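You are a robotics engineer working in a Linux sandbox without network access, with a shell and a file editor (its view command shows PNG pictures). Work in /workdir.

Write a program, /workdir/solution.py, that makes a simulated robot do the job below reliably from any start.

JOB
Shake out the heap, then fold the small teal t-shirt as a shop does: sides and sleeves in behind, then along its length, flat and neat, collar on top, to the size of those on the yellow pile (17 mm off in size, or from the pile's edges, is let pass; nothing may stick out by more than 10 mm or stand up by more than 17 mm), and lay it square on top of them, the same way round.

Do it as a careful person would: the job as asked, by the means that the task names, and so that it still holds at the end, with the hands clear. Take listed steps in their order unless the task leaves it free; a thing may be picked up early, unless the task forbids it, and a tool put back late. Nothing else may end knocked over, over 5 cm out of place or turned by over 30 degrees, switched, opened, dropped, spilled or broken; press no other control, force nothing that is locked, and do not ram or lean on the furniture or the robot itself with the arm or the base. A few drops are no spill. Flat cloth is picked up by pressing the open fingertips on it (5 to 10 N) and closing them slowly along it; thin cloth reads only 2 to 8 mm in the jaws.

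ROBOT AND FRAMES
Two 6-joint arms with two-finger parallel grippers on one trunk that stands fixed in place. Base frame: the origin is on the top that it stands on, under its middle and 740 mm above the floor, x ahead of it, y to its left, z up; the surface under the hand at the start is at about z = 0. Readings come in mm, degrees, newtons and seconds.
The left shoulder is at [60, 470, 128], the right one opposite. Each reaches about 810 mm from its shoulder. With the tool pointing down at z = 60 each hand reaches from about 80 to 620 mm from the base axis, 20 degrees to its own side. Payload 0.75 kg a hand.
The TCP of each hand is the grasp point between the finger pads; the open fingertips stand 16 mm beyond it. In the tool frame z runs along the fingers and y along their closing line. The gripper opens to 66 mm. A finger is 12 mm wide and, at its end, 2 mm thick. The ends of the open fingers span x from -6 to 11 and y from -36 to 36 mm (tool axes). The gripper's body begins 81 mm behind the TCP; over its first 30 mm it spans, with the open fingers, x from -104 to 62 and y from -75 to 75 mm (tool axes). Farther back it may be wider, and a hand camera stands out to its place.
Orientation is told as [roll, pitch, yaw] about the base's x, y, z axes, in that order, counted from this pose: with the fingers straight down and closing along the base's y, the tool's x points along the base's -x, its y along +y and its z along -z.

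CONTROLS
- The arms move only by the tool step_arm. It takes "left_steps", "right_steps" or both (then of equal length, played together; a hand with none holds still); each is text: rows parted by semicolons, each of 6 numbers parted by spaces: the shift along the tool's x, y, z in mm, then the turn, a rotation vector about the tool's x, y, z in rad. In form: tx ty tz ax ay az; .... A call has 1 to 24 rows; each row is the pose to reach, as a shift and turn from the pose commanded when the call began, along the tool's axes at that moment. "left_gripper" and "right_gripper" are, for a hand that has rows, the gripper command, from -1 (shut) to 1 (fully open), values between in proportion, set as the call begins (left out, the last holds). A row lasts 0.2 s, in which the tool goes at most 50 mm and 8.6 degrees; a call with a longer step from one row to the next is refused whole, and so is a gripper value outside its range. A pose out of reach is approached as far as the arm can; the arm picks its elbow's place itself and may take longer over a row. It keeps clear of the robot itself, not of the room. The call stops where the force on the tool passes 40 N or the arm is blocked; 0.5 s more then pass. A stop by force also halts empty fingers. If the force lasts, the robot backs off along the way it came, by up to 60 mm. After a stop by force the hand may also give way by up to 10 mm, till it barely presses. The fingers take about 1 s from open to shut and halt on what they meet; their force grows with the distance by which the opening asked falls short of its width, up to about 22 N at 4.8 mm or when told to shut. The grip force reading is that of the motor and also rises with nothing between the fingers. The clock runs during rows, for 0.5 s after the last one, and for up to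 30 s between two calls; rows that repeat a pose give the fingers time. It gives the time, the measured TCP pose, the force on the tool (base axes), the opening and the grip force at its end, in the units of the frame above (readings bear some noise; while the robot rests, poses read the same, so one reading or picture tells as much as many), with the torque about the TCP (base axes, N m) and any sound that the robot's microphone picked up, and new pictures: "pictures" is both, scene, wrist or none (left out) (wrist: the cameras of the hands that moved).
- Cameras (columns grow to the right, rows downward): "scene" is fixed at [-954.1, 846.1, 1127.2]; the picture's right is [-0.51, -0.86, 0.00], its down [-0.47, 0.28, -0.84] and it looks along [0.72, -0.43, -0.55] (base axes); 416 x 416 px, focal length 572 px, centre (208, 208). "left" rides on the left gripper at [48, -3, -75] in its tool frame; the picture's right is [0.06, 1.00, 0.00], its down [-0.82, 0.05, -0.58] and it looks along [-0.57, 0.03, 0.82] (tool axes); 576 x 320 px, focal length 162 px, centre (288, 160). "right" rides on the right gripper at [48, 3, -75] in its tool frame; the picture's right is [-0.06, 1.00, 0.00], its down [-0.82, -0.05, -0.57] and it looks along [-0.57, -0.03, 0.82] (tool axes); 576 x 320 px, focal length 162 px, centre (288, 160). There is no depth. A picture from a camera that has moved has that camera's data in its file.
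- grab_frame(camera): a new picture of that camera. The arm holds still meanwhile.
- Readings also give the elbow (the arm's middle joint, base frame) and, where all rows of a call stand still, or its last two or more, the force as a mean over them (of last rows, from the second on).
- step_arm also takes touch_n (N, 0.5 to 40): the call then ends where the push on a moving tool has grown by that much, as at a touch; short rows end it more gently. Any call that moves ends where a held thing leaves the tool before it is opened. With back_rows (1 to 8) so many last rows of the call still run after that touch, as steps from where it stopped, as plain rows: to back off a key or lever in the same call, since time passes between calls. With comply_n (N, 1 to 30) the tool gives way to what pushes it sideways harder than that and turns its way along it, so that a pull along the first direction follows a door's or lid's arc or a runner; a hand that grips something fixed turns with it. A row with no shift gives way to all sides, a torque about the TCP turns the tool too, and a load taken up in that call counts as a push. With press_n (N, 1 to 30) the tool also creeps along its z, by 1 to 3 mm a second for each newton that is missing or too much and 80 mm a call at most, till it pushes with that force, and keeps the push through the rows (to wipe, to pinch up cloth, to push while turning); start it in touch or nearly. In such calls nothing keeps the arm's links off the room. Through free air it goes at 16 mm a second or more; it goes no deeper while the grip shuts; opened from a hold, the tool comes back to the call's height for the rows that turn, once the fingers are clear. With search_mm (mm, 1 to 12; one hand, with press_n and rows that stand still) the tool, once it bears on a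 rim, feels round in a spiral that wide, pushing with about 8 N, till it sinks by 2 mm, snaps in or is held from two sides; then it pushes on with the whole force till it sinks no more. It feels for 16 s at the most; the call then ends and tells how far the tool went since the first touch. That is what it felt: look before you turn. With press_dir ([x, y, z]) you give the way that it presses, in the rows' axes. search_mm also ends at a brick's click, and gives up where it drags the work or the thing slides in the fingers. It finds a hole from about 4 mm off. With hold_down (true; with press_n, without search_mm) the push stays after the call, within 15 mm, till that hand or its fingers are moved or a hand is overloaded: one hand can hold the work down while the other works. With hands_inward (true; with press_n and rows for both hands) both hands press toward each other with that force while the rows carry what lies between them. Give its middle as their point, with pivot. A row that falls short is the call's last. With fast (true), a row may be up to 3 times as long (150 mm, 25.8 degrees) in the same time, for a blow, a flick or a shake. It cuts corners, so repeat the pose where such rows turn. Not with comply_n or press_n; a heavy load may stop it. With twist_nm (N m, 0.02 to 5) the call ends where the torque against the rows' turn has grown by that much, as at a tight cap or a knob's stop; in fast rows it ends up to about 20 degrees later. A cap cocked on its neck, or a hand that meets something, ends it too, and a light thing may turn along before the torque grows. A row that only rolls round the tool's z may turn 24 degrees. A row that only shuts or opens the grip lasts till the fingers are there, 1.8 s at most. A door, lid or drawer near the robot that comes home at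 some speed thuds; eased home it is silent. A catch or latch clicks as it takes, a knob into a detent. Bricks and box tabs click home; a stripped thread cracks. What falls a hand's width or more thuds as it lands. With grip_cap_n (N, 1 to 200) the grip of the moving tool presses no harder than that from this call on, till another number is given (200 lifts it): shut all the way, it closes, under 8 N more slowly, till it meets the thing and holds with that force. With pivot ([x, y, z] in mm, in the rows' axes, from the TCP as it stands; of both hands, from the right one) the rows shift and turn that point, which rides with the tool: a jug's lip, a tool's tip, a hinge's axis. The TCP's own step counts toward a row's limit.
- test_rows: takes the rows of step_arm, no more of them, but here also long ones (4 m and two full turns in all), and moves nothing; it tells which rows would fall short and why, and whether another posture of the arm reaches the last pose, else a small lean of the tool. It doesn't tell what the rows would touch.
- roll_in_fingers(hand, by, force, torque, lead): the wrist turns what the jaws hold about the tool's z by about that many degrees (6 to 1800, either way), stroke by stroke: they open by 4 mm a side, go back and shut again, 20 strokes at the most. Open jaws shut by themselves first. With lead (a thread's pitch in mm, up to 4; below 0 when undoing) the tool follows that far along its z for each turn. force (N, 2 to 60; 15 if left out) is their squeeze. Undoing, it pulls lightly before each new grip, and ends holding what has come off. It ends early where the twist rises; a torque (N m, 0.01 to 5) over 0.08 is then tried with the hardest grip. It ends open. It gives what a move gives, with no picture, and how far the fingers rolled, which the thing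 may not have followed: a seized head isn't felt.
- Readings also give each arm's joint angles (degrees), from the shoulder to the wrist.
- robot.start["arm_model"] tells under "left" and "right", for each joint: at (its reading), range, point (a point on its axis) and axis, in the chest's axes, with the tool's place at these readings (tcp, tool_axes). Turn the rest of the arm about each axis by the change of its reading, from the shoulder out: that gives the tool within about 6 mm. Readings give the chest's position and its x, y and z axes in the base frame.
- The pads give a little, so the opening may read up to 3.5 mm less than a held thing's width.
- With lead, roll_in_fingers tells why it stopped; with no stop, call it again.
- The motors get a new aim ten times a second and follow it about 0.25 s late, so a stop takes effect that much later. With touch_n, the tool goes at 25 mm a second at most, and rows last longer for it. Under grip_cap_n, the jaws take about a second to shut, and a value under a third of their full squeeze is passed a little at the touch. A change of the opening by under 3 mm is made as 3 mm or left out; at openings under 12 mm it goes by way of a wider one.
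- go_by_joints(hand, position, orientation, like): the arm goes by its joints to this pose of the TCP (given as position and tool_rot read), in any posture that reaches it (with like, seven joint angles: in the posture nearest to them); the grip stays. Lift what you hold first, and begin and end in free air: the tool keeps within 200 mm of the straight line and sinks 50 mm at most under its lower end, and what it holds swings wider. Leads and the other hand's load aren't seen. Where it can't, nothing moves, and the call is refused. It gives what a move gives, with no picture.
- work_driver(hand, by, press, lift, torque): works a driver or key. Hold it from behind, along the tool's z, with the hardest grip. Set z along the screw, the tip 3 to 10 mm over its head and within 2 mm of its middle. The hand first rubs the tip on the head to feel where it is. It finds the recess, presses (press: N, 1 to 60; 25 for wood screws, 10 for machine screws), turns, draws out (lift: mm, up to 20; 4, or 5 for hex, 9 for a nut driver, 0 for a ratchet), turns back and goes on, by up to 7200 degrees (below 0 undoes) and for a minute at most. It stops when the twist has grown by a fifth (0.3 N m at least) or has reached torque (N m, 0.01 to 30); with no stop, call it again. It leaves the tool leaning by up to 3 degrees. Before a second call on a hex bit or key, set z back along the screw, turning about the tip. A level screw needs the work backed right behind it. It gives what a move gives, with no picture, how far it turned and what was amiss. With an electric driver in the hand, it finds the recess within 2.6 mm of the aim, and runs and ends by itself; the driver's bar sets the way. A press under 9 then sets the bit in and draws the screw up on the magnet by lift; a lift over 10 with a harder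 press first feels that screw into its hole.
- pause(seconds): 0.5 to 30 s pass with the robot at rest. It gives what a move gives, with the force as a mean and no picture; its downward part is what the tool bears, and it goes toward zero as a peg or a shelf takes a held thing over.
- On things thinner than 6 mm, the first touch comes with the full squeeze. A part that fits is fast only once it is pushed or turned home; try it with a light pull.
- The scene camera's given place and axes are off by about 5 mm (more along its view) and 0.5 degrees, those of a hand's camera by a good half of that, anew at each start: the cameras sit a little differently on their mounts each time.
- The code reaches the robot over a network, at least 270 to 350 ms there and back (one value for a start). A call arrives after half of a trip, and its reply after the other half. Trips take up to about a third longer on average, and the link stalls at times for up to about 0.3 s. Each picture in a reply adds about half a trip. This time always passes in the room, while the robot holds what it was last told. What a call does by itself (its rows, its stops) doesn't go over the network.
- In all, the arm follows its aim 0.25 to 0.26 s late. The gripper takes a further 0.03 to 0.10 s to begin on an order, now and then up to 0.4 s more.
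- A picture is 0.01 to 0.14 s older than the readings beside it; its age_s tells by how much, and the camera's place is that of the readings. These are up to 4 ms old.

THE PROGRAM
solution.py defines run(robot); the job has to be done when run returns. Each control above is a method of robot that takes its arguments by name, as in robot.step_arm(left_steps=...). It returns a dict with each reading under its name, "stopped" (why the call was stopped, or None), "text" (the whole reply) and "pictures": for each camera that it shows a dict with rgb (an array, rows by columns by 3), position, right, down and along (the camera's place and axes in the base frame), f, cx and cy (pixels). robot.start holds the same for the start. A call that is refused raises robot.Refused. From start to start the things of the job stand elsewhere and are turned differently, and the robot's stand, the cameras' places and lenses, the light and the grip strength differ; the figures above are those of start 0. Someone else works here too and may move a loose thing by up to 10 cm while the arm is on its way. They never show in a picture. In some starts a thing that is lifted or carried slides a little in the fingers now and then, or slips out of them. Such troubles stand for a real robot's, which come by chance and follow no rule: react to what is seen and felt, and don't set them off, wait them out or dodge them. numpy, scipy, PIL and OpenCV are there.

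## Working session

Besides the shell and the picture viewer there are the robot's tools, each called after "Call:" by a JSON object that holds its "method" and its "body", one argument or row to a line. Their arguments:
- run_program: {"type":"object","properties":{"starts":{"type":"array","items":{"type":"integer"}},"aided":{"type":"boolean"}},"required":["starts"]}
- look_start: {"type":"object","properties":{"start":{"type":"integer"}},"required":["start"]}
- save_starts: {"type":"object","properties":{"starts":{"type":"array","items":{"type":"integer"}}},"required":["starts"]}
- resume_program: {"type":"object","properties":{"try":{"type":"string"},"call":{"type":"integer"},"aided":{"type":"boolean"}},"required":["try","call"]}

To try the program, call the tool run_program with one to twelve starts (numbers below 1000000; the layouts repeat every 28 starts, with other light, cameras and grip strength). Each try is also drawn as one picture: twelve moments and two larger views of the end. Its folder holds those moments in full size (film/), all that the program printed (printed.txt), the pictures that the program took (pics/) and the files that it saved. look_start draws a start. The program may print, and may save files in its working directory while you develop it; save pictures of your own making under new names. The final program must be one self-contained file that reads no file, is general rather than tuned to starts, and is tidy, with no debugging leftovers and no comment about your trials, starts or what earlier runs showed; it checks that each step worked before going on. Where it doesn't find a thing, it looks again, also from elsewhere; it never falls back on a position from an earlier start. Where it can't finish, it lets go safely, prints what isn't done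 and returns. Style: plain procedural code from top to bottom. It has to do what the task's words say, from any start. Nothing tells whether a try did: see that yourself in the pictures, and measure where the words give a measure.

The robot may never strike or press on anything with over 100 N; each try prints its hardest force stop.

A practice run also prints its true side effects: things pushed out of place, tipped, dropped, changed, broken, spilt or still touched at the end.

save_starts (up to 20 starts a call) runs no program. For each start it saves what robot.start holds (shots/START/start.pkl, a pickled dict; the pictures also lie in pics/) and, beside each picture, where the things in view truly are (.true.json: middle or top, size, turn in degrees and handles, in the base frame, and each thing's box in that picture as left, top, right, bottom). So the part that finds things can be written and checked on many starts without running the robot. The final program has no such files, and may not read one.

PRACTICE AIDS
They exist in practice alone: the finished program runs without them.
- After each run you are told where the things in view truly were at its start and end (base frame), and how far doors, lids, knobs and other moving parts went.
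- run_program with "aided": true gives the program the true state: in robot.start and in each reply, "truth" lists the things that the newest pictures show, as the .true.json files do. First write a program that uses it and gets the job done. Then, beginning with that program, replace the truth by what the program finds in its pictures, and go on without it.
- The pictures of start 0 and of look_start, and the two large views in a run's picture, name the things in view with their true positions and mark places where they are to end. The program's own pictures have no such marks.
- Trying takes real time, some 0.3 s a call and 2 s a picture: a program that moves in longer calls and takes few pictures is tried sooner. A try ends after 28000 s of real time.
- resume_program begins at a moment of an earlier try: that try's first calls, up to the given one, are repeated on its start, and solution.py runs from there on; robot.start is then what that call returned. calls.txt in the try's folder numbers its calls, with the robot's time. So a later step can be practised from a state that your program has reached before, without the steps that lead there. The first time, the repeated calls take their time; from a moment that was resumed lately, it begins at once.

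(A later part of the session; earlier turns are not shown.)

View /workdir/v/a.png

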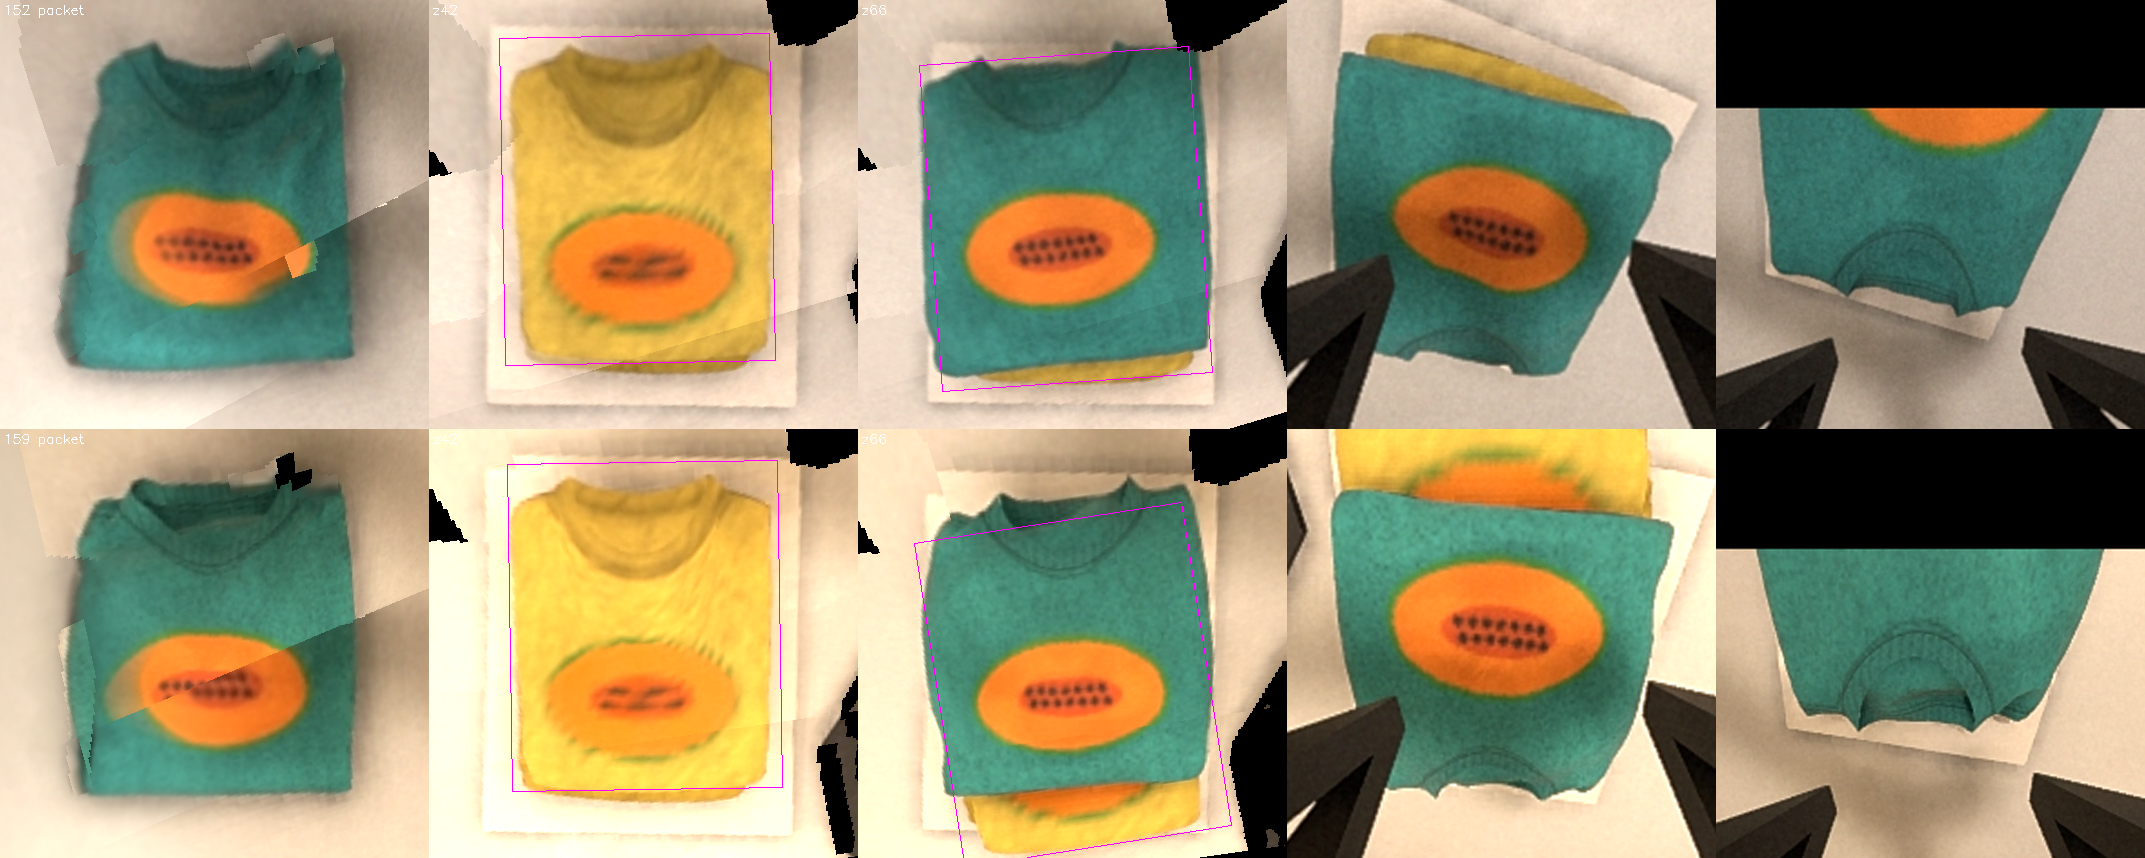

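```bash
cd /workdir; wc -l src/*.py; cat mk.sh; cat src/a_core.py
```

```text
  267 src/a_core.py
  234 src/b_see.py
  240 src/c_hands.py
  205 src/d_survey.py
  224 src/e_spread.py
  210 src/f_fold.py
   92 src/g_run.py
   80 src/z_dev.py
 1552 total
#!/bin/bash
cd /workdir; cat src/[a-y]_*.py "$@" src/z_dev.py > solution.py; python -m py_compile solution.py && wc -l solution.py
"""Shake out a heaped t-shirt, fold it as a shop does and lay it on the pile.

Lengths are mm, angles are degrees. A hand's pose is six numbers: x, y, z of the fingertips, how far
the fingers lean away from the shoulder, how far they lean to the left, and the roll about them.
"""
import cv2
import numpy as np
from scipy.ndimage import map_coordinates
from scipy.optimize import least_squares

HANDS = ("left", "right")
SHOULDER = {"left": np.array([60.0, 470.0, 128.0]), "right": np.array([60.0, -470.0, 128.0])}
UPPER_ARM, FOREARM, WRIST_TO_TCP, TCP_TO_TIP = 306.0, 300.0, 199.7, 16.0
DOWN = np.diag([-1.0, 1.0, -1.0])
X, Y, Z = np.eye(3)

STATE = {}


class Unfinished(Exception):
    """A step of the job could not be done."""


# ---------------------------------------------------------------- geometry

def unit(v):
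    v = np.asarray(v, float)
    return v / (np.linalg.norm(v, axis=-1, keepdims=True) + 1e-9)


def turn(vector):
    """Rotation matrix of a rotation vector in degrees."""
    return cv2.Rodrigues(np.radians(np.asarray(vector, float)))[0]


def rotation_vector(matrix):
    return np.degrees(cv2.Rodrigues(matrix)[0].ravel())


def heading(v):
    return float(np.degrees(np.arctan2(v[1], v[0])))


def toward(angle):
    return np.array([np.cos(np.radians(angle)), np.sin(np.radians(angle))])


def wrap(angle, period=360.0):
    return (angle + period / 2) % period - period / 2


def placed(points, place):
    """Points of a flat thing's own frame in the base frame; place is x, y, heading."""
    return np.asarray(points, float) @ turn(Z * place[2])[:2, :2].T + place[:2]


def local(points, place):
    return (np.asarray(points, float) - place[:2]) @ turn(Z * place[2])[:2, :2]


def raised(points, z):
    points = np.asarray(points, float)
    return np.concatenate([points, np.full(points.shape[:-1] + (1,), float(z))], -1)


def box(length, width):
    return np.array([[1, 1], [1, -1], [-1, -1], [-1, 1]]) * [length / 2, width / 2]


# ---------------------------------------------------------------- the arms

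def frame(hand, pose):
    """TCP and tool axes of a pose."""
    azimuth = heading(pose[:2] - SHOULDER[hand][:2])
    axes = turn(Z * azimuth) @ turn(-Y * pose[3]) @ turn(X * pose[4]) @ DOWN @ turn(Z * pose[5])
    return pose[:3] - TCP_TO_TIP * axes[:, 2], axes


def pose_for(hand, tip, fingers, closing, roll_near=0.0, period=180.0):
    """The pose whose fingers point along one direction and close along another."""
    tip = np.asarray(tip, float)
    d = turn(-Z * heading(tip[:2] - SHOULDER[hand][:2])) @ unit(fingers)
    pose = np.r_[tip, np.degrees(np.arctan2(d[0], -d[2])), np.degrees(np.arcsin(d[1])), 0.0]
    axes = frame(hand, pose)[1]
    roll = np.degrees(np.arctan2(-closing @ axes[:, 0], closing @ axes[:, 1]))
    pose[5] = roll_near + wrap(roll - roll_near, period)
    return pose


def joints(hand, tcp, axes):
    """A point and the axis of each joint, and the bend of the wrist."""
    shoulder = SHOULDER[hand]
    wrist = tcp - WRIST_TO_TCP * axes[:, 2]
    span = np.linalg.norm(wrist - shoulder)
    out = unit(wrist - shoulder)
    side = unit(np.cross(Z, out))
    cos = np.clip((UPPER_ARM ** 2 + span ** 2 - FOREARM ** 2) / (2 * UPPER_ARM * span), -1, 1)
    elbow = shoulder + UPPER_ARM * (cos * out + np.sqrt(1 - cos ** 2) * np.cross(out, side))
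    forearm = unit(wrist - elbow)
    pitch = np.cross(forearm, axes[:, 2])
    pitch = unit(pitch * np.sign(pitch @ side) + 0.01 * side)
    bend = np.degrees(np.arccos(np.clip(forearm @ axes[:, 2], -1, 1)))
    return [(shoulder, Z), (shoulder, side), (elbow, side), (wrist, forearm), (wrist, pitch), (tcp, axes[:, 2])], bend


def near_wall(hand, chain):
    """Whether the right elbow has swung back toward the wall."""
    return hand == "right" and (chain[2][0] - SHOULDER[hand])[:2] @ unit((chain[3][0] - SHOULDER[hand])[:2]) < -42


def off_wall(hand, pose):
    """A pose with the fingers leant so that the elbow keeps off the wall."""
    while pose[3] > -45 and near_wall(hand, joints(hand, *frame(hand, pose))[0]):
        pose = pose - [0, 0, 0, 1, 0, 0]
    return pose


def reachable(hand, pose):
    chain, bend = joints(hand, *frame(hand, pose))
    wrist = chain[3][0] - SHOULDER[hand]
    in_front = wrist[:2] @ unit(pose[:2] - SHOULDER[hand][:2]) > 70
    return in_front and 180 < np.linalg.norm(wrist) < 580 and bend < 122 and not near_wall(hand, chain)


def eased(hand, tip, closing, fingers, roll_near, period):
    """The pose nearest to the one asked that the arm reaches with ease by leaning the fingers, or None."""
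    tip = np.asarray(tip, float)
    side = unit(np.cross(Z, tip - SHOULDER[hand]))
    closing = side if closing is None else np.r_[closing, 0.0][:3]
    for lean in sorted(range(-45, 101, 3), key=abs):
        pose = pose_for(hand, tip, turn(-side * lean) @ unit(fingers), closing, roll_near, period)
        if reachable(hand, pose):
            return pose
    return None


def easy_pose(hand, tip, closing=None, fingers=-Z, roll_near=0.0, period=180.0):
    pose = eased(hand, tip, closing, fingers, roll_near, period)
    if pose is None:
        raise Unfinished("a place lies out of the %s hand's reach" % hand)
    return pose


def shifted(hand, pose, by):
    """A pose moved elsewhere, turned as little as may be."""
    axes = frame(hand, pose)[1]
    return easy_pose(hand, pose[:3] + by, axes[:, 1], axes[:, 2], pose[5])


def joint_error(chain, offsets):
    """Rotation and shift from where the motors read the hand to where it is."""
    spin, shift = np.eye(3), np.zeros(3)
    for (point, axis), angle in zip(chain, offsets):
        step = turn(axis * angle)
        shift = shift + spin @ (point - step @ point)
        spin = spin @ step
    return spin, shift


def reading(hand, reply):
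    roll, pitch, yaw = reply[hand + "_tool_rot"]
    return np.array(reply[hand + "_position"], float), turn(Z * yaw) @ turn(Y * pitch) @ turn(X * roll) @ DOWN


def where(hand):
    """The pose that a hand has got to."""
    tcp, axes = reading(hand, STATE["reply"])
    spin, shift = joint_error(joints(hand, tcp, axes)[0], STATE["offsets"][hand])
    tcp, axes = spin @ tcp + shift, spin @ axes
    return pose_for(hand, tcp + TCP_TO_TIP * axes[:, 2], axes[:, 2], axes[:, 1], STATE["pose"][hand][5], 360.0)


def command_for(hand, pose):
    """What the motors must read for a pose. A nearly straight wrist is kept in the arm's plane."""
    goal, goal_axes = frame(hand, pose)
    share = np.clip((joints(hand, goal, goal_axes)[1] - 15) / 15, 0, 1)
    tcp, axes = goal, goal_axes
    for _ in range(3):
        spin, shift = joint_error(joints(hand, tcp, axes)[0], STATE["offsets"][hand])
        tip = spin.T @ (pose[:3] - shift)
        plain = frame(hand, np.r_[tip, pose[3:]])[1]
        axes = turn(share * rotation_vector(spin.T @ goal_axes @ plain.T)) @ plain
        tcp = tip - TCP_TO_TIP * axes[:, 2]
    return tcp, axes


def resync(hand):
    STATE["command"][hand] = reading(hand, STATE["reply"])
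    STATE["pose"][hand] = where(hand)


def row_text(hand, commands):
    tcp, axes = STATE["command"][hand]
    rows = [np.r_[axes.T @ (p - tcp), np.radians(rotation_vector(axes.T @ r))] for p, r in commands]
    return ";".join(" ".join("%.5f" % v for v in row) for row in rows)


def plan(routes, step=45.0, swivel=7.5):
    """Cut the hands' routes into rows; the hands pass their waypoints together."""
    now = {hand: STATE["pose"][hand] for hand in routes}
    last = {hand: STATE["command"][hand] for hand in routes}
    rows = {hand: [] for hand in routes}
    for i in range(max(len(route) for route in routes.values())):
        goal = {hand: np.array(route[min(i, len(route) - 1)], float) for hand, route in routes.items()}
        count = 1
        while True:
            part, excess = {}, 0.0
            for hand in routes:
                poses = [off_wall(hand, pose) for pose in np.linspace(now[hand], goal[hand], count + 1)[1:]]
                part[hand] = [(pose, command_for(hand, pose)) for pose in poses]
                chain = [last[hand]] + [command for _, command in part[hand]]
                for (p, r), (q, s) in zip(chain, chain[1:]):
                    excess = max(excess, np.linalg.norm(q - p) / step, np.linalg.norm(rotation_vector(r.T @ s)) / swivel)
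            if excess <= 1:
                break
            if count > 150:
                raise Unfinished("no smooth way for the hand")
            count = max(count + 1, int(count * min(excess, 8)))
        for hand in routes:
            rows[hand] += part[hand]
            last[hand] = part[hand][-1][1]
        now = goal
    return rows


def move(routes, grip=None, step=45.0, swivel=7.5, rest=0, **options):
    """Take each hand through its waypoints. Tells whether the whole way was gone."""
    routes = {hand: np.atleast_2d(np.array(route, float)) for hand, route in routes.items()}
    rows = plan(routes, step, swivel)
    rows = {hand: part + [part[-1]] * rest for hand, part in rows.items()}
    count = len(next(iter(rows.values())))
    for first in range(0, count, 24):
        arguments = dict(options)
        if first + 24 < count:
            arguments.pop("pictures", None)
        for hand, part in rows.items():
            arguments[hand + "_steps"] = row_text(hand, [command for _, command in part[first:first + 24]])
            if grip is not None and first == 0:
                arguments[hand + "_gripper"] = grip
        reply = STATE["reply"] = STATE["robot"].step_arm(**arguments)
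        cut_short = bool(reply["stopped"]) or any("out of reach" in key for key in reply)
        for hand, part in rows.items():
            pose, (tcp, axes) = part[first:first + 24][-1]
            crept = ((reading(hand, reply)[0] - tcp) @ axes[:, 2] + 3) * axes[:, 2] * ("press_n" in options)
            STATE["pose"][hand], STATE["command"][hand] = pose + np.r_[crept, 0, 0, 0], (tcp + crept, axes)
            if cut_short:
                resync(hand)
        if cut_short:
            return False
    return True


def jaws(width):
    """Gripper command for an opening."""
    return width / 33.0 - 1.0


def stay(hands, **options):
    return move({hand: STATE["pose"][hand] for hand in hands}, **options)


def begin(robot):
    STATE.update(robot=robot, reply=robot.start, misses=0, command={}, pose={hand: np.zeros(6) for hand in HANDS},
                 offsets={hand: np.zeros(6) for hand in HANDS}, mount={hand: np.zeros(6) for hand in HANDS})
    for hand in HANDS:
        resync(hand)
```

```bash
cd /workdir; cat src/f_fold.py
```

```text
# ---------------------------------------------------------------- folding

# The sides are folded in a little farther at the hem, where they creep out again when the packet is moved.
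TOP_WIDTH, HEM_WIDTH = 180.0, 166.0
TOP_ZONE, HEM_ZONE = np.arange(50, 200, 6.0), np.arange(330, 420, 6.0)
STRIP_STATIONS = (190, 450)
PACKET_HEIGHT = 19.0


def arc(start, end, height):
    """Points of the flattened half circle on which an edge of the cloth is turned over."""
    angles = np.linspace(0, np.pi, 7)[1:, None]
    flat = start + (end - start) * (1 - np.cos(angles)) / 2
    return np.c_[flat, 14 + (height - 14) * angles / np.pi + (20 + 0.3 * np.linalg.norm(end - start)) * np.sin(angles)]


def mirrored(point, line):
    return placed(local(point, line) * [1, -1], line)


def turning(grip, place, crease, height):
    """A grip with the line that it is to be mirrored at, and the spin of the fingers that this takes."""
    line = np.r_[placed([0, crease], place), place[2]]
    spin = wrap(2 * (line[2] - heading(grip["inward"])) + 180)
    return grip | {"line": line, "end": mirrored(grip["point"], line), "spin": spin, "height": height}


def sleeve_grips(shirt, place, crease):
    """Grips on a sleeve: on its cuff, or else on its upper edge."""
    side, depth = np.sign(crease), depth_in(shirt)
    spots = [([x, side * y], 62) for x, y in ((150, 217), (130, 228))] + [(top_edge(side * y), 155) for y in (210, 195, 180, 165)]
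    grips = [grip_on(shirt, place, spot, side * outward, 22) for spot, outward in spots]
    return [turning(grip, place, crease, 30) for grip in grips
            if depth(grip["point"][None])[0] > 12 and side * local(grip["point"], place)[1] > 145]


def sleeve_end(shirt, place):
    """The middle of the outermost part of the left sleeve."""
    points = TABLE[shirt]
    along, out = local(points, place).T
    out = np.where(along < 250, out, 0)
    return points[out > out.max() - 35].mean(0)


def hem_grips(shirt, place, crease, insets, height):
    """Grips on the shirt's side near the hem."""
    side = np.sign(crease)
    end = rim(shirt, place, 0, 1, side * np.arange(55, 80, 5)).mean()
    widths = side * rim(shirt, place, 1, side, end - np.arange(20, 70, 5))
    end -= 5 * np.argmax(widths > widths.max() - 10)
    return [turning(grip_on(shirt, place, [end - x, crease], side * 90, 20), place, crease, height) for x in insets]


def turn_over(options):
    """Pinch an edge of the cloth and turn it over. The fingers end pointing back along it.

    Returns the stroke with which each hand can comb the edge flat.
    """
    grips = pinch(options, slack=10)
    routes, ways = {}, {}
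    for hand, grip in grips.items():
        route, ways[hand] = [where(hand)], toward(heading(grip["inward"]) + grip["spin"])
        axes, trailing = frame(hand, route[0])[1], unit(np.r_[-0.58 * ways[hand], -1])
        for k, tip in enumerate(arc(route[0][:2], mirrored(grip["held"] - grip.get("astray", 0), grip["line"]), grip["height"]), 1):
            spun = turn(Z * grip["spin"] * k / 6) @ axes
            route.append(easy_pose(hand, tip, spun[:, 1], unit(axes[:, 2] * (6 - k) + trailing * k), route[-1][5], 360.0))
        routes[hand] = route[1:]
    carry(routes, step=25, rest=1)
    settle({hand: route[-1] for hand, route in routes.items()})
    return {hand: 25 * way for hand, way in ways.items()}


def crease_of(shirt, place, side, zone):
    """How far a long edge lies from the shirt's middle in some zone."""
    return np.percentile(side * rim(shirt, place, 1, side, zone), 65)


def middle_line(shirt, place):
    """The shirt's place with its axis from the middle of the collar to the middle of the lower body."""
    collar = fitted_outline(depth_in(shirt), top_edge(np.arange(-110, 111, 4.0)), place)[0][:2]
    stations = np.arange(300, 385, 5.0)
    waist = placed([stations.mean(), np.mean([rim(shirt, place, 1, side, stations) for side in (1, -1)])], place)
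    return np.r_[collar, heading(waist - collar)]


def fold_right(shirt, place):
    """Turn the right side over with a hand at the sleeve and a hand at the hem. Returns the new mask."""
    sleeves = sleeve_grips(shirt, place, -TOP_WIDTH / 2 - 6)
    hems = hem_grips(shirt, place, -HEM_WIDTH / 2 + 1, (24, 39), 22)
    strokes = turn_over([{"left": sleeve, "right": hem} for sleeve in sleeves for hem in hems])
    peek()
    let_go(strokes)
    shirt = survey(STRIP_STATIONS)["shirt"]
    say("right", rim(shirt, place, 1, -1, np.arange(50, 431, 38)).astype(int))
    if not all(62 < crease_of(shirt, place, -1, zone) < 112 for zone in (TOP_ZONE, HEM_ZONE)):
        raise Setback("the right side did not fold in straight")
    return shirt


def fold_left_hem(shirt, place):
    """Turn the left side over at the hem. Only one hand reaches this side, so it takes two goes. Returns the new mask."""
    crease = np.clip(HEM_WIDTH - crease_of(shirt, place, -1, HEM_ZONE), 80, 96)
    STATE["flat"] = shirt
    grips = hem_grips(shirt, place, crease, (32, 45, 58), 26)
    let_go(turn_over([{"left": grip | {"astray": 8 * toward(place[2])}} for grip in grips]))
    shirt = survey(STRIP_STATIONS)["shirt"]
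    say("left hem", crease, rim(shirt, place, 1, 1, np.arange(50, 431, 38)).astype(int))
    return shirt


def fold_left_sleeve(shirt, place):
    """Turn the left sleeve over to where it belongs, though the first go may have drawn it aside. Returns the new mask."""
    crease = np.clip(TOP_WIDTH - crease_of(shirt, place, -1, TOP_ZONE), 78, 102) - 6
    astray = sleeve_end(shirt, place) - sleeve_end(STATE["flat"], place)
    moved = place + np.r_[astray, 0]
    grips = [turning(grip, place, crease, 30) | {"astray": astray} for grip in sleeve_grips(shirt, moved, crease)]
    say("left sleeve", crease, "astray", local(place[:2] + astray, place))
    let_go(turn_over([{"left": grip} for grip in grips]))
    shirt = survey(STRIP_STATIONS)["shirt"]
    say("left", rim(shirt, place, 1, 1, np.arange(50, 431, 38)).astype(int))
    say("right", rim(shirt, place, 1, -1, np.arange(50, 431, 38)).astype(int))
    return shirt


def tuck_hem(shirt, place):
    """Turn the wider side in once more near the hem if the strip is too wide there. Returns the new mask."""
    creases = {hand: crease_of(shirt, place, side, HEM_ZONE) for hand, side in OWN_SIDE.items()}
    excess, hand = sum(creases.values()) - HEM_WIDTH, max(creases, key=creases.get)
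    if excess > 20:
        crease = OWN_SIDE[hand] * (creases[hand] - excess - 14)
        let_go(turn_over([{hand: grip} for grip in hem_grips(shirt, place, crease, (40, 55), 28)]))
        shirt = survey(STRIP_STATIONS)["shirt"]
        say("tucked", rim(shirt, place, 1, 1, np.arange(50, 431, 38)).astype(int), rim(shirt, place, 1, -1, np.arange(50, 431, 38)).astype(int))
    stations = np.arange(50, 420, 10.0)
    widths = rim(shirt, place, 1, 1, stations) - rim(shirt, place, 1, -1, stations)
    if not (160 < np.percentile(widths, 85) < 215 and np.percentile(widths, 10) > 135):
        raise Setback("the sides did not fold in to the pile's width")
    return shirt


def end_grips(mask, place, size, depth, insets, **extra):
    """Pairs of grips near the corners of a strip's near end."""
    near_end = np.arange(30, 75, 5) - size[0] / 2
    left, right = (np.median(rim(mask, place, 1, side, near_end)) for side in (1, -1))
    options = []
    for inset in insets:
        points = np.array([grip_on(mask, place, [0, y], 180, depth)["point"] for y in (left - inset, right + inset)])
        options.append({hand: grip | extra for hand, grip in pair_grips(points, toward(place[2])).items()})
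    return options


def fold_length(strip, place):
    """Roll the shoulders over to the hem, which brings the front up. Returns the packet's mask."""
    place, size = fitted_box(strip, place)
    say("strip", place, size)
    grips = pinch(end_grips(strip, place, size, 32, (20, 15, 10)), width=50)
    middle, width, facing = held_at()
    line = np.r_[placed([18, 0], place), place[2] + 90]
    end = mirrored(np.mean([grip["held"] for grip in grips.values()], axis=0), line)
    say("top held", local(middle, place), width, facing - place[2], "end", local(end, place))
    routes = pair(np.c_[arc(middle, end, 32), np.linspace(facing, 2 * place[2] - facing, 6)], width)
    carry(routes, step=30, rest=1)
    settle({hand: route[-1] for hand, route in routes.items()})
    peek()
    let_go(dict.fromkeys(HANDS, 25 * toward(place[2])))
    sight = survey((330, 450), PACKET_HEIGHT)
    size = fitted_box(sight["footprint"], place)[1]
    say("folded", size, "print", area(sight["print"]))
    if not (200 < size[0] < 242 and 168 < size[1] < 210):
        raise Setback("the packet is not of the pile's size")
    return sight["footprint"]


def stack(packet, place):
    """Take the packet by its fold and draw it onto the pile from the collar end.

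    Its far end trails on the table all the way, since the sides would swing open if it hung free.
    """
    go({"left": PARK["left"]})
    pile, pile_size = fitted_box(look_at_pile(PILE_TOP - 8)["pile"], STATE["pile"])
    STATE["pile"], STATE["pile size"] = pile, pile_size
    place, size = fitted_box(packet, place)
    say("piled", pile, pile_size, "packet", place, size)
    pinch(end_grips(packet, place, size, 24, (24, 18, 12), cants=(10, 14, 6)), width=44, scoop=10)
    middle, width, facing = held_at()
    held = local(middle, place)
    say("held", held, width, facing - place[2])
    way = [(*placed(held + [x, 0], place), z, facing) for x, z in ((8, 60), (30, 130))]
    way += [(*placed([x, y + held[1] + 3], pile), z, pile[2] + wrap(facing - place[2]) + 1.5) for x, y, z in
            ((160, 170, 130), (132, 0, 130), (60, 0, 140), (-10, 0, 130), (-55, 0, PILE_TOP + 45), (-88, 0, PILE_TOP + 28))]
    routes = pair_freely(way, width)
    carry({hand: route[:4] for hand, route in routes.items()}, step=25)
    peek()
    carry({hand: route[4:] for hand, route in routes.items()}, step=20, rest=1)
    settle({hand: route[-1] for hand, route in routes.items()})
    peek()
    away = [(*placed([x, 0], pile), PILE_TOP + z, pile[2]) for x, z in ((-100, 80), (-20, 150))]
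    let_go(dict.fromkeys(HANDS, -18 * toward(pile[2])), pair_freely(away, width + 15))
    go({"left": [easy_pose("left", [250, 50, 250], roll_near=STATE["pose"]["left"][5]), PARK["left"]]})


def pat(spots, closing, height):
    """Press the cloth down with the right hand's open fingers at some spots."""
    for spot in spots:
        pose = easy_pose("right", np.r_[spot, height + 55], closing, roll_near=STATE["pose"]["right"][5] / 2)
        go({"right": pose}, grip=jaws(36))
        go({"right": shifted("right", pose, -40 * Z)}, step=20)
        stay(["right"], press_n=7, rest=5)
        go({"right": pose})
```

```bash
cd /workdir; cat src/c_hands.py src/g_run.py src/z_dev.py
```

```text
# ---------------------------------------------------------------- handling cloth

PARK = {"left": [330, 400, 280, 0, 0, 0], "right": [330, -300, 280, 0, 0, 0]}
OWN_SIDE = {"left": 1, "right": -1}
HAND_BALLS = np.array([[0, 52, -95, 25], [0, -52, -95, 25], [-80, 0, -105, 28], [45, 0, -90, 22],
                       [0, 25, -45, 20], [0, -25, -45, 20]])
MAST_BALLS = np.vstack([np.linspace([0, 0, 100, 18], [-160, 0, 570, 18], 16), [[0, 0, 20, 50], [0, 0, 60, 38]]])


class Setback(Exception):
    """A step went wrong in a way that a fresh try may mend."""


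class Missed(Setback):
    """The fingers shut without cloth; the shirt still lies much as it did."""


def balls(hand, pose):
    """An arm as balls: x, y, z, radius."""
    tcp, axes = frame(hand, pose)
    chain = joints(hand, tcp, axes)[0]
    links = np.vstack([np.linspace(chain[2][0], chain[3][0], 8), np.linspace(chain[3][0], tcp - 100 * axes[:, 2], 4)])
    return np.vstack([np.c_[links, np.full(12, 36)], np.c_[tcp + HAND_BALLS[:, :3] @ axes.T, HAND_BALLS[:, 3]]])


def gap(a, b):
    return (np.linalg.norm(a[:, None, :3] - b[None, :, :3], axis=-1) - a[:, None, 3] - b[None, :, 3]).min()


def room_gap(arm):
    """How far an arm stays from the mast, the table, the pile and the basket."""
    over_pile = (np.abs(local(arm[:, :2], STATE["pile"])) < PILE_SIZE / 2 + arm[:, 3:]).all(1)
    over_basket = (np.abs(local(arm[:, :2], STATE["basket"])) < BASKET_SIZE / 2 + [35, 15] + arm[:, 3:]).all(1)
    ground = np.where(over_basket, BASKET_TOP, np.where(over_pile, PILE_TOP, 0.0))
    return min(gap(arm, MAST_BALLS) - 15, (arm[:, 2] - arm[:, 3] - ground).min())


def on_board(points, margin):
    return (np.abs(local(points, STATE["pile"])) < BOARD_SIZE / 2 + margin).all(-1)


def pinch_choices(hand, grip, scoop, slack):
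    """Poses that can pinch at a grip, each with its cost and its balls, the best first.

    The finger outside the cloth's edge must be the lower one, so that it gets all layers, and it must keep off
    the bare board, which it would drag along. Close to its shoulder an arm is too stiff to press gently.
    """
    if np.linalg.norm(grip["point"] - SHOULDER[hand][:2]) < 235:
        return []
    swing = [heading(grip.get(key, grip["point"]) - SHOULDER[hand][:2]) for key in ("point", "end")]
    choices, spin = [], grip.get("spin", 0) + swing[0] - swing[1]
    for swivel in np.unique([0, -slack, slack, -slack / 2, slack / 2]):
        inward = np.r_[toward(heading(grip["inward"]) + swivel), 0]
        if on_board(grip["point"] - np.outer([10, 46], inward[:2]), 12).any() and not grip.get("inside"):
            continue
        for sense in grip.get("senses", (1, -1)):
            for lean in range(-45, 46, 9):
                for cant in grip.get("cants", (2, 6, 14, 22, 30)):
                    fingers = turn(inward * lean) @ turn(np.cross(inward, Z) * cant) @ -Z
                    pose = pose_for(hand, np.r_[grip["point"] - 22 * inward[:2], grip.get("floor", 0)], fingers, sense * inward, 0.0, 360.0)
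                    rolls = np.abs([pose[5], pose[5] - spin])
                    if rolls.max() < 155 and reachable(hand, pose) and joints(hand, *frame(hand, pose))[1] > 24:
                        arm = balls(hand, pose)
                        cost = abs(swivel) / 10 + (lean / 20) ** 2 + abs(cant - scoop) / 8 + (cant < 5) + rolls.mean() / 100
                        if room_gap(arm) > 8:
                            choices.append((cost, pose, arm))
    return sorted(choices, key=lambda choice: choice[0])


def pinch_poses(grips, scoop=6, slack=15):
    """Poses for the grips of one or two hands that keep them apart, or None."""
    choices = [pinch_choices(hand, grip, scoop, slack)[:80] for hand, grip in grips.items()]
    if len(choices) == 1:
        teams = [(choice,) for choice in choices[0]]
    else:
        teams = sorted(((a, b) for a in choices[0] for b in choices[1]), key=lambda team: team[0][0] + team[1][0])
    for team in teams:
        if len(team) == 1 or gap(team[0][2], team[1][2]) > 20:
            return {hand: choice[1] for hand, choice in zip(grips, team)}
    return None


def holding(hand):
    return 0.6 < STATE["reply"][hand + "_opening"] < 19


def go(routes, **options):
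    """A move through free air."""
    if not move(routes, **options):
        raise Setback("a hand was stopped on its way")


def carry(routes, **options):
    """A move with cloth in the hands."""
    if not (move(routes, **options) and all(holding(hand) for hand in routes)):
        raise Setback("the cloth slipped from a hand")


def nip(grips, poses, width):
    """Press the open fingers on the cloth and shut them, the outer one sweeping the edge up to the inner one.

    The soft arms stick on the table, so they are first pushed until the fingers slide.
    """
    starts, sweeps, inward = {}, {}, {hand: np.r_[grip["inward"], 0, 0, 0, 0] for hand, grip in grips.items()}
    for hand, grip in grips.items():
        closing = frame(hand, poses[hand])[1][:, 1] * width / 2
        sweeps[hand] = np.r_[closing[:2] * np.sign(closing[:2] @ grip["inward"]), min(0, 1 - abs(closing[2])), 0, 0, 0]
        starts[hand] = np.r_[grip["point"] - sweeps[hand][:2], poses[hand][2] + abs(closing[2]), poses[hand][3:]]
    near = {hand: shifted(hand, start - 5 * inward[hand], 30 * Z) for hand, start in starts.items()}
    move(near, grip=jaws(width), step=30, rest=1)
    lag = {hand: np.clip(near[hand][:3] - where(hand)[:3], -25, 25) for hand in grips}
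    move({hand: start - 4 * inward[hand] + np.r_[lag[hand] + 3 * Z, 0, 0, 0] for hand, start in starts.items()}, step=16, rest=1)
    for k in range(4):
        now = {hand: where(hand) for hand in grips}
        short = {hand: (starts[hand] - now[hand]) @ inward[hand] for hand in grips}
        if k and max(short.values()) < 2.5 and max(heights[hand] - now[hand][2] for hand in grips) < 5:
            break
        heights = {hand: now[hand][2] for hand in grips}
        for hand in grips:
            grips[hand].setdefault("held", now[hand][:2] + sweeps[hand][:2])
        move({hand: STATE["pose"][hand] + inward[hand] * np.clip((1 + 0.7 * k) * short[hand], 0, 8) for hand in grips}, press_n=6, rest=2)
    move({hand: STATE["pose"][hand] + sweeps[hand] for hand in grips}, grip=-1, press_n=6, step=7, rest=3)


def pinch(options, width=38, scoop=6, slack=15):
    """Pinch the cloth at the first set of grips that the hands can get at.

    A grip is the point where the fingers are to meet and the way from the cloth's edge inward.
    After a miss the fingers reach farther in.
    """
    for grips in options:
        poses = pinch_poses(grips, scoop, slack)
        if poses:
            break
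    else:
        raise Setback("the hands cannot get at the cloth")
    farther = 5 * min(STATE["misses"], 2)
    grips = {hand: grip | {"point": grip["point"] + farther * grip["inward"]} for hand, grip in grips.items()}
    idle = {hand: PARK[hand] for hand in HANDS if hand not in grips and not holding(hand)}
    go({hand: shifted(hand, pose, Z * 130) for hand, pose in poses.items()} | idle, grip=jaws(width + farther))
    nip(grips, poses, width + farther)
    if not all(holding(hand) for hand in grips):
        say("MISSED", *[hand for hand in grips if not holding(hand)])
        STATE["misses"] += 1
        let_go({hand: -15 * grip["inward"] for hand, grip in grips.items()})
        raise Missed("the fingers caught no cloth")
    STATE["misses"] = 0
    return grips


def settle(goals):
    """Make up for the lag of the soft joints, so that the hands come to rest where they should."""
    for _ in range(2):
        errors = {hand: goal[:3] - where(hand)[:3] for hand, goal in goals.items()}
        if np.abs(list(errors.values())).max() > 3:
            carry({hand: STATE["pose"][hand] + np.r_[np.clip(0.8 * error, -10, 10), 0, 0, 0] for hand, error in errors.items()}, rest=1)


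def let_go(ways, away=None):
    """Open the fingers a little, comb the held edge down by drawing each hand its way, and take the hands up or away."""
    stay(ways, grip=jaws(22), rest=1)
    go({hand: shifted(hand, STATE["pose"][hand], np.r_[way, 9]) for hand, way in ways.items()}, step=14)
    go(away or {hand: shifted(hand, STATE["pose"][hand], Z * 125) for hand in ways})


def pair_poses(station, width, spreads, back):
    """Poses of two hands side by side that lean apart and back, and how clear they keep."""
    facing, poses = toward(station[3]), {}
    for (hand, side), spread in zip(OWN_SIDE.items(), spreads):
        outward = side * toward(station[3] + 90)
        fingers = np.r_[-np.tan(np.radians(spread)) * outward - np.tan(np.radians(back)) * facing, -1]
        poses[hand] = eased(hand, np.r_[station[:2] + outward * width / 2, station[2]], side * facing, fingers,
                            side * 20 - station[3], 360.0)
        if poses[hand] is None:
            return None, -1.0
    arms = [balls(hand, pose) for hand, pose in poses.items()]
    bend = min(joints(hand, *frame(hand, pose))[1] for hand, pose in poses.items())
    return poses, min(gap(*arms), gap(np.vstack(arms), MAST_BALLS) - 10,
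                      max(min(2 * (bend - 12), room_gap(np.vstack(arms)) + 10), 1))


def pair(stations, width):
    """Routes for two hands side by side; a station is x, y, z of their middle and the way they face."""
    best, routes = 0.0, None
    for left, right, back in sorted(np.ndindex(9, 4, 4), key=lambda leans: np.linalg.norm(np.multiply(leans, [1, 1, 2]))):
        poses, least = [], np.inf
        for station in np.array(stations, float):
            found, clearance = pair_poses(station, width, (8 * left, 8 * right), 12 * back)
            poses, least = poses + [found], min(least, clearance)
            if least <= best:
                break
        if least > best:
            best, routes = least, {hand: [pose[hand] for pose in poses] for hand in HANDS}
        if best > 20:
            break
    if routes is None:
        raise Unfinished("the hands cannot carry the shirt there together")
    return routes


def pair_freely(stations, width):
    """Routes for two hands side by side that lean no more than each station needs."""
    routes = [pair([station], width) for station in stations]
    return {hand: [route[hand][0] for route in routes] for hand in HANDS}


def shake(routes):
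    """Jerk the hands up and down between two poses each, and end at the first."""
    carry({hand: route[0] for hand, route in routes.items()})
    carry({hand: [low, low, high, high] * 3 for hand, (high, low) in routes.items()}, fast=True, step=100, swivel=22, rest=2)


def pair_grips(points, inward):
    """Grips for two hands side by side, the left at the first point."""
    ahead = np.sign(toward(heading(points[0] - points[1]) - 90) @ inward)
    return {hand: {"point": point, "inward": inward, "senses": [OWN_SIDE[hand] * ahead]} for hand, point in zip(HANDS, points)}


def held_at():
    """The middle between the hands, how far apart they are and the way they face."""
    left, right = (where(hand)[:2] for hand in HANDS)
    return (left + right) / 2, np.linalg.norm(left - right), wrap(heading(left - right) - 90)


def put_down():
    """Lower whatever the hands still hold to the free part of the table, let go and draw back."""
    held = [hand for hand in HANDS if holding(hand)]
    for hand in HANDS:
        if hand not in held:
            move({hand: STATE["pose"][hand]}, grip=jaws(30))
            move({hand: [shifted(hand, STATE["pose"][hand], Z * max(0, 160 - STATE["pose"][hand][2])), PARK[hand]]})
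    if len(held) == 2:
        move(pair([(330, 110, max(where("left")[2], 200), 0), (400, 110, 35, 0)], held_at()[1]))
    elif held:
        hand, height = held[0], max(where(held[0])[2], 200)
        move({hand: [easy_pose(hand, [330, 100, z], roll_near=STATE["pose"][hand][5] / 3) for z in (height, 50)]})
    if held:
        stay(held, grip=jaws(30), rest=1)
        move({hand: shifted(hand, STATE["pose"][hand], Z * 150) for hand in held})


# ---------------------------------------------------------------- the job

ATTEMPTS = 5


def retried(step, shirt, place):
    """Do a step of the folding; if the fingers miss the cloth, look again and try anew."""
    for _ in range(3):
        try:
            return step(shirt, place)
        except Missed:
            shirt = survey(height=PACKET_HEIGHT)["footprint"] if step is stack else survey()["shirt"]
    raise Setback("the fingers kept missing the cloth")


def laid_shirt():
    """The mask of the shirt on the pile."""
    return look_at_pile(PILE_TOP + PACKET_HEIGHT)["footprint"]


def fault(shirt):
    """What is wrong with the shirt as it lies on the pile, or None."""
    pile, pile_size = STATE["pile"], STATE["pile size"]
    laid, size = fitted_box(shirt, pile)
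    corners = local(placed(box(*size), laid), pile)
    say("laid", local(laid[:2], pile), laid[2] - pile[2], size, "pile", pile_size, "corners", corners - box(*pile_size))
    if np.abs(size - pile_size - [8, 10]).max() > 19:
        return "the folded shirt is not of the pile's size"
    if np.abs(corners - box(*pile_size + [8, 10])).max() > 20:
        return "the folded shirt does not lie square on the pile"
    return None


def take_off_pile(shirt):
    """Lift the shirt off the pile by its middle and put it back on the table."""
    middle = TABLE[shirt].mean(0)
    pinch([{"right": {"point": middle, "inward": toward(angle), "inside": True, "cants": [1], "floor": PILE_TOP + 15}}
           for angle in (0, 90)], width=56, slack=40)
    carry({"right": shifted("right", STATE["pose"]["right"], 330 * Z)})
    put_down()


def fold_and_stack():
    """One attempt at the whole job, from wherever the shirt lies on the table."""
    shirt, place = spread()
    place = middle_line(shirt, place)
    say("READY", place)
    for step in (fold_right, fold_left_hem, fold_left_sleeve, tuck_hem, fold_length, stack):
        shirt = retried(step, shirt, place)
    laid = fitted_box(laid_shirt(), STATE["pile"])[0]
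    close_ups()
    pat(placed([[88, 52], [88, -52], [10, -55], [10, 55], [-80, 62], [-80, -62]], laid), toward(laid[2]), PILE_TOP + 20)
    close_ups()


def do_job():
    learn_the_room()
    say("pile", STATE["pile"], "basket", STATE["basket"])
    for attempts_left in range(ATTEMPTS - 1, -1, -1):
        try:
            fold_and_stack()
            trouble = fault(laid_shirt())
            if trouble is None:
                return go(PARK)
        except Setback as setback:
            trouble = setback
            put_down()
        say("SETBACK", trouble)
        for _ in range(3 if attempts_left else 0):
            shirt = laid_shirt()
            if area(shirt & on_board(TABLE, -40)) < 4000:
                break
            try:
                take_off_pile(shirt & on_board(TABLE, -40))
            except Setback:
                put_down()
    raise Unfinished(trouble)


def run(robot):
    begin(robot)
    try:
        do_job()
    except (Unfinished, Setback, robot.Refused) as reason:
        say("UNFINISHED", reason, traceback.format_exc())
        print("The shirt is not folded and stacked as asked:", reason)
        try:
            put_down()
        except (Unfinished, robot.Refused):
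            stay(HANDS, grip=jaws(30))

# ================================================================ DEV ONLY
import pickle, time, os, traceback
LOG = []
T0 = time.time()

def say(*a):
    with open("trace.txt", "a") as f:
        print(*[np.round(x, 1).tolist() if isinstance(x, (np.ndarray, float, np.floating)) else x for x in a], file=f)

def teal_truth(r=None):
    for e in ([r] if r else LOG[::-1]):
        for t in e.get("truth") or []:
            if "teal" in t["name"]:
                return t

class Spy:
    def __init__(self, robot):
        self.robot, self.start, self.Refused = robot, robot.start, robot.Refused
        LOG.append(dict(robot.start))
    def __getattr__(self, name):
        def call(**kw):
            r = getattr(self.robot, name)(**kw)
            import inspect
            tag = ">".join(f.function for f in inspect.stack()[1:8][::-1] if f.function not in ("move", "stay", "run", "<module>", "main", "go", "carry", "_run_code", "look_from"))
            LOG.append(dict(r, call=name, args=kw, tag=tag, offsets=dict(STATE["offsets"]), mount=dict(STATE["mount"])))
            txt = []
            if "left_position" in r:
                old, STATE["reply"] = STATE["reply"], r
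                for h in HANDS:
                    if h + "_steps" in kw:
                        txt.append(f"{h[0]}:{np.round(where(h)).astype(int).tolist()} F{np.round(r[h+'_contact_force']).astype(int).tolist()} o{r[h+'_opening']} g{r[h+'_gripper_force']:.0f}")
                STATE["reply"] = old
            if "pile" in STATE and "left_position" in r:
                old, STATE["reply"] = STATE["reply"], r
                B = [balls(h, where(h)) for h in HANDS]
                STATE["reply"] = old
                if min(gap(*B), room_gap(B[0]), room_gap(B[1])) < 10: txt.append(f"!!gaps {gap(*B):.0f} {room_gap(B[0]):.0f} {room_gap(B[1]):.0f}")
            say(f"[{len(LOG)-1}] {tag} t={r.get('t', 0):.1f} real={time.time()-T0:.0f}", *txt, "STOP " + r["stopped"] if r.get("stopped") else "",
                *[f"{k}: {r[k]}" for k in r if "out of reach" in k or "sound" in k])
            t = teal_truth(r) if r.get("pictures") else None
            if t:
                say("      T", [[int(v) for v in c] for c in t["own_corners"]], "neck", t["neck"], "top", t["top_z"], "open", t["lies_open"])
            if (r.get("t", 0) > STATE.get("cap", 9999) or time.time() - T0 > STATE.get("realcap", 99999)) and r.get("pictures"):
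                raise KeyError("cap")
            return r
        return call

def peek():
    stay(HANDS, pictures="both")

def close_ups():
    for x, y, c in ((-60, 30, Y), (90, 0, Y)):
        look_from({"right": easy_pose("right", np.r_[STATE["pile"][:2] + [x, y], 215], c, roll_near=60)}, grip=1)

STATE["cap"], STATE["realcap"] = 600, 5400
main = run
def run(robot):
    try:
        main(Spy(robot))
    except KeyError as e:
        say("CAP" if "cap" in str(e) else traceback.format_exc())
    except Exception:
        say(traceback.format_exc())
        print("EXC", traceback.format_exc()[-300:])
    pickle.dump(LOG, open("log.pkl", "wb"))

def restore0(robot, run, call):
    """Take over calibration and bookkeeping in a resumed try."""
    begin(robot)
    old = pickle.load(open(f"/workdir/runs/{run}/log.pkl", "rb"))
    STATE["offsets"], STATE["mount"] = old[-1]["offsets"], old[-1]["mount"]
    for line in open(f"/workdir/runs/{run}/trace.txt"):
        if line.startswith("pile [") and "basket" in line:
            STATE["pile"], STATE["basket"] = (np.array(eval(part)) for part in line[5:].split(" basket "))
    for hand in HANDS:
        resync(hand)
        tcp, axes = STATE["command"][hand]
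        STATE["command"][hand] = tcp + 5 * Z, axes
if "restore" not in globals(): restore = restore0
```

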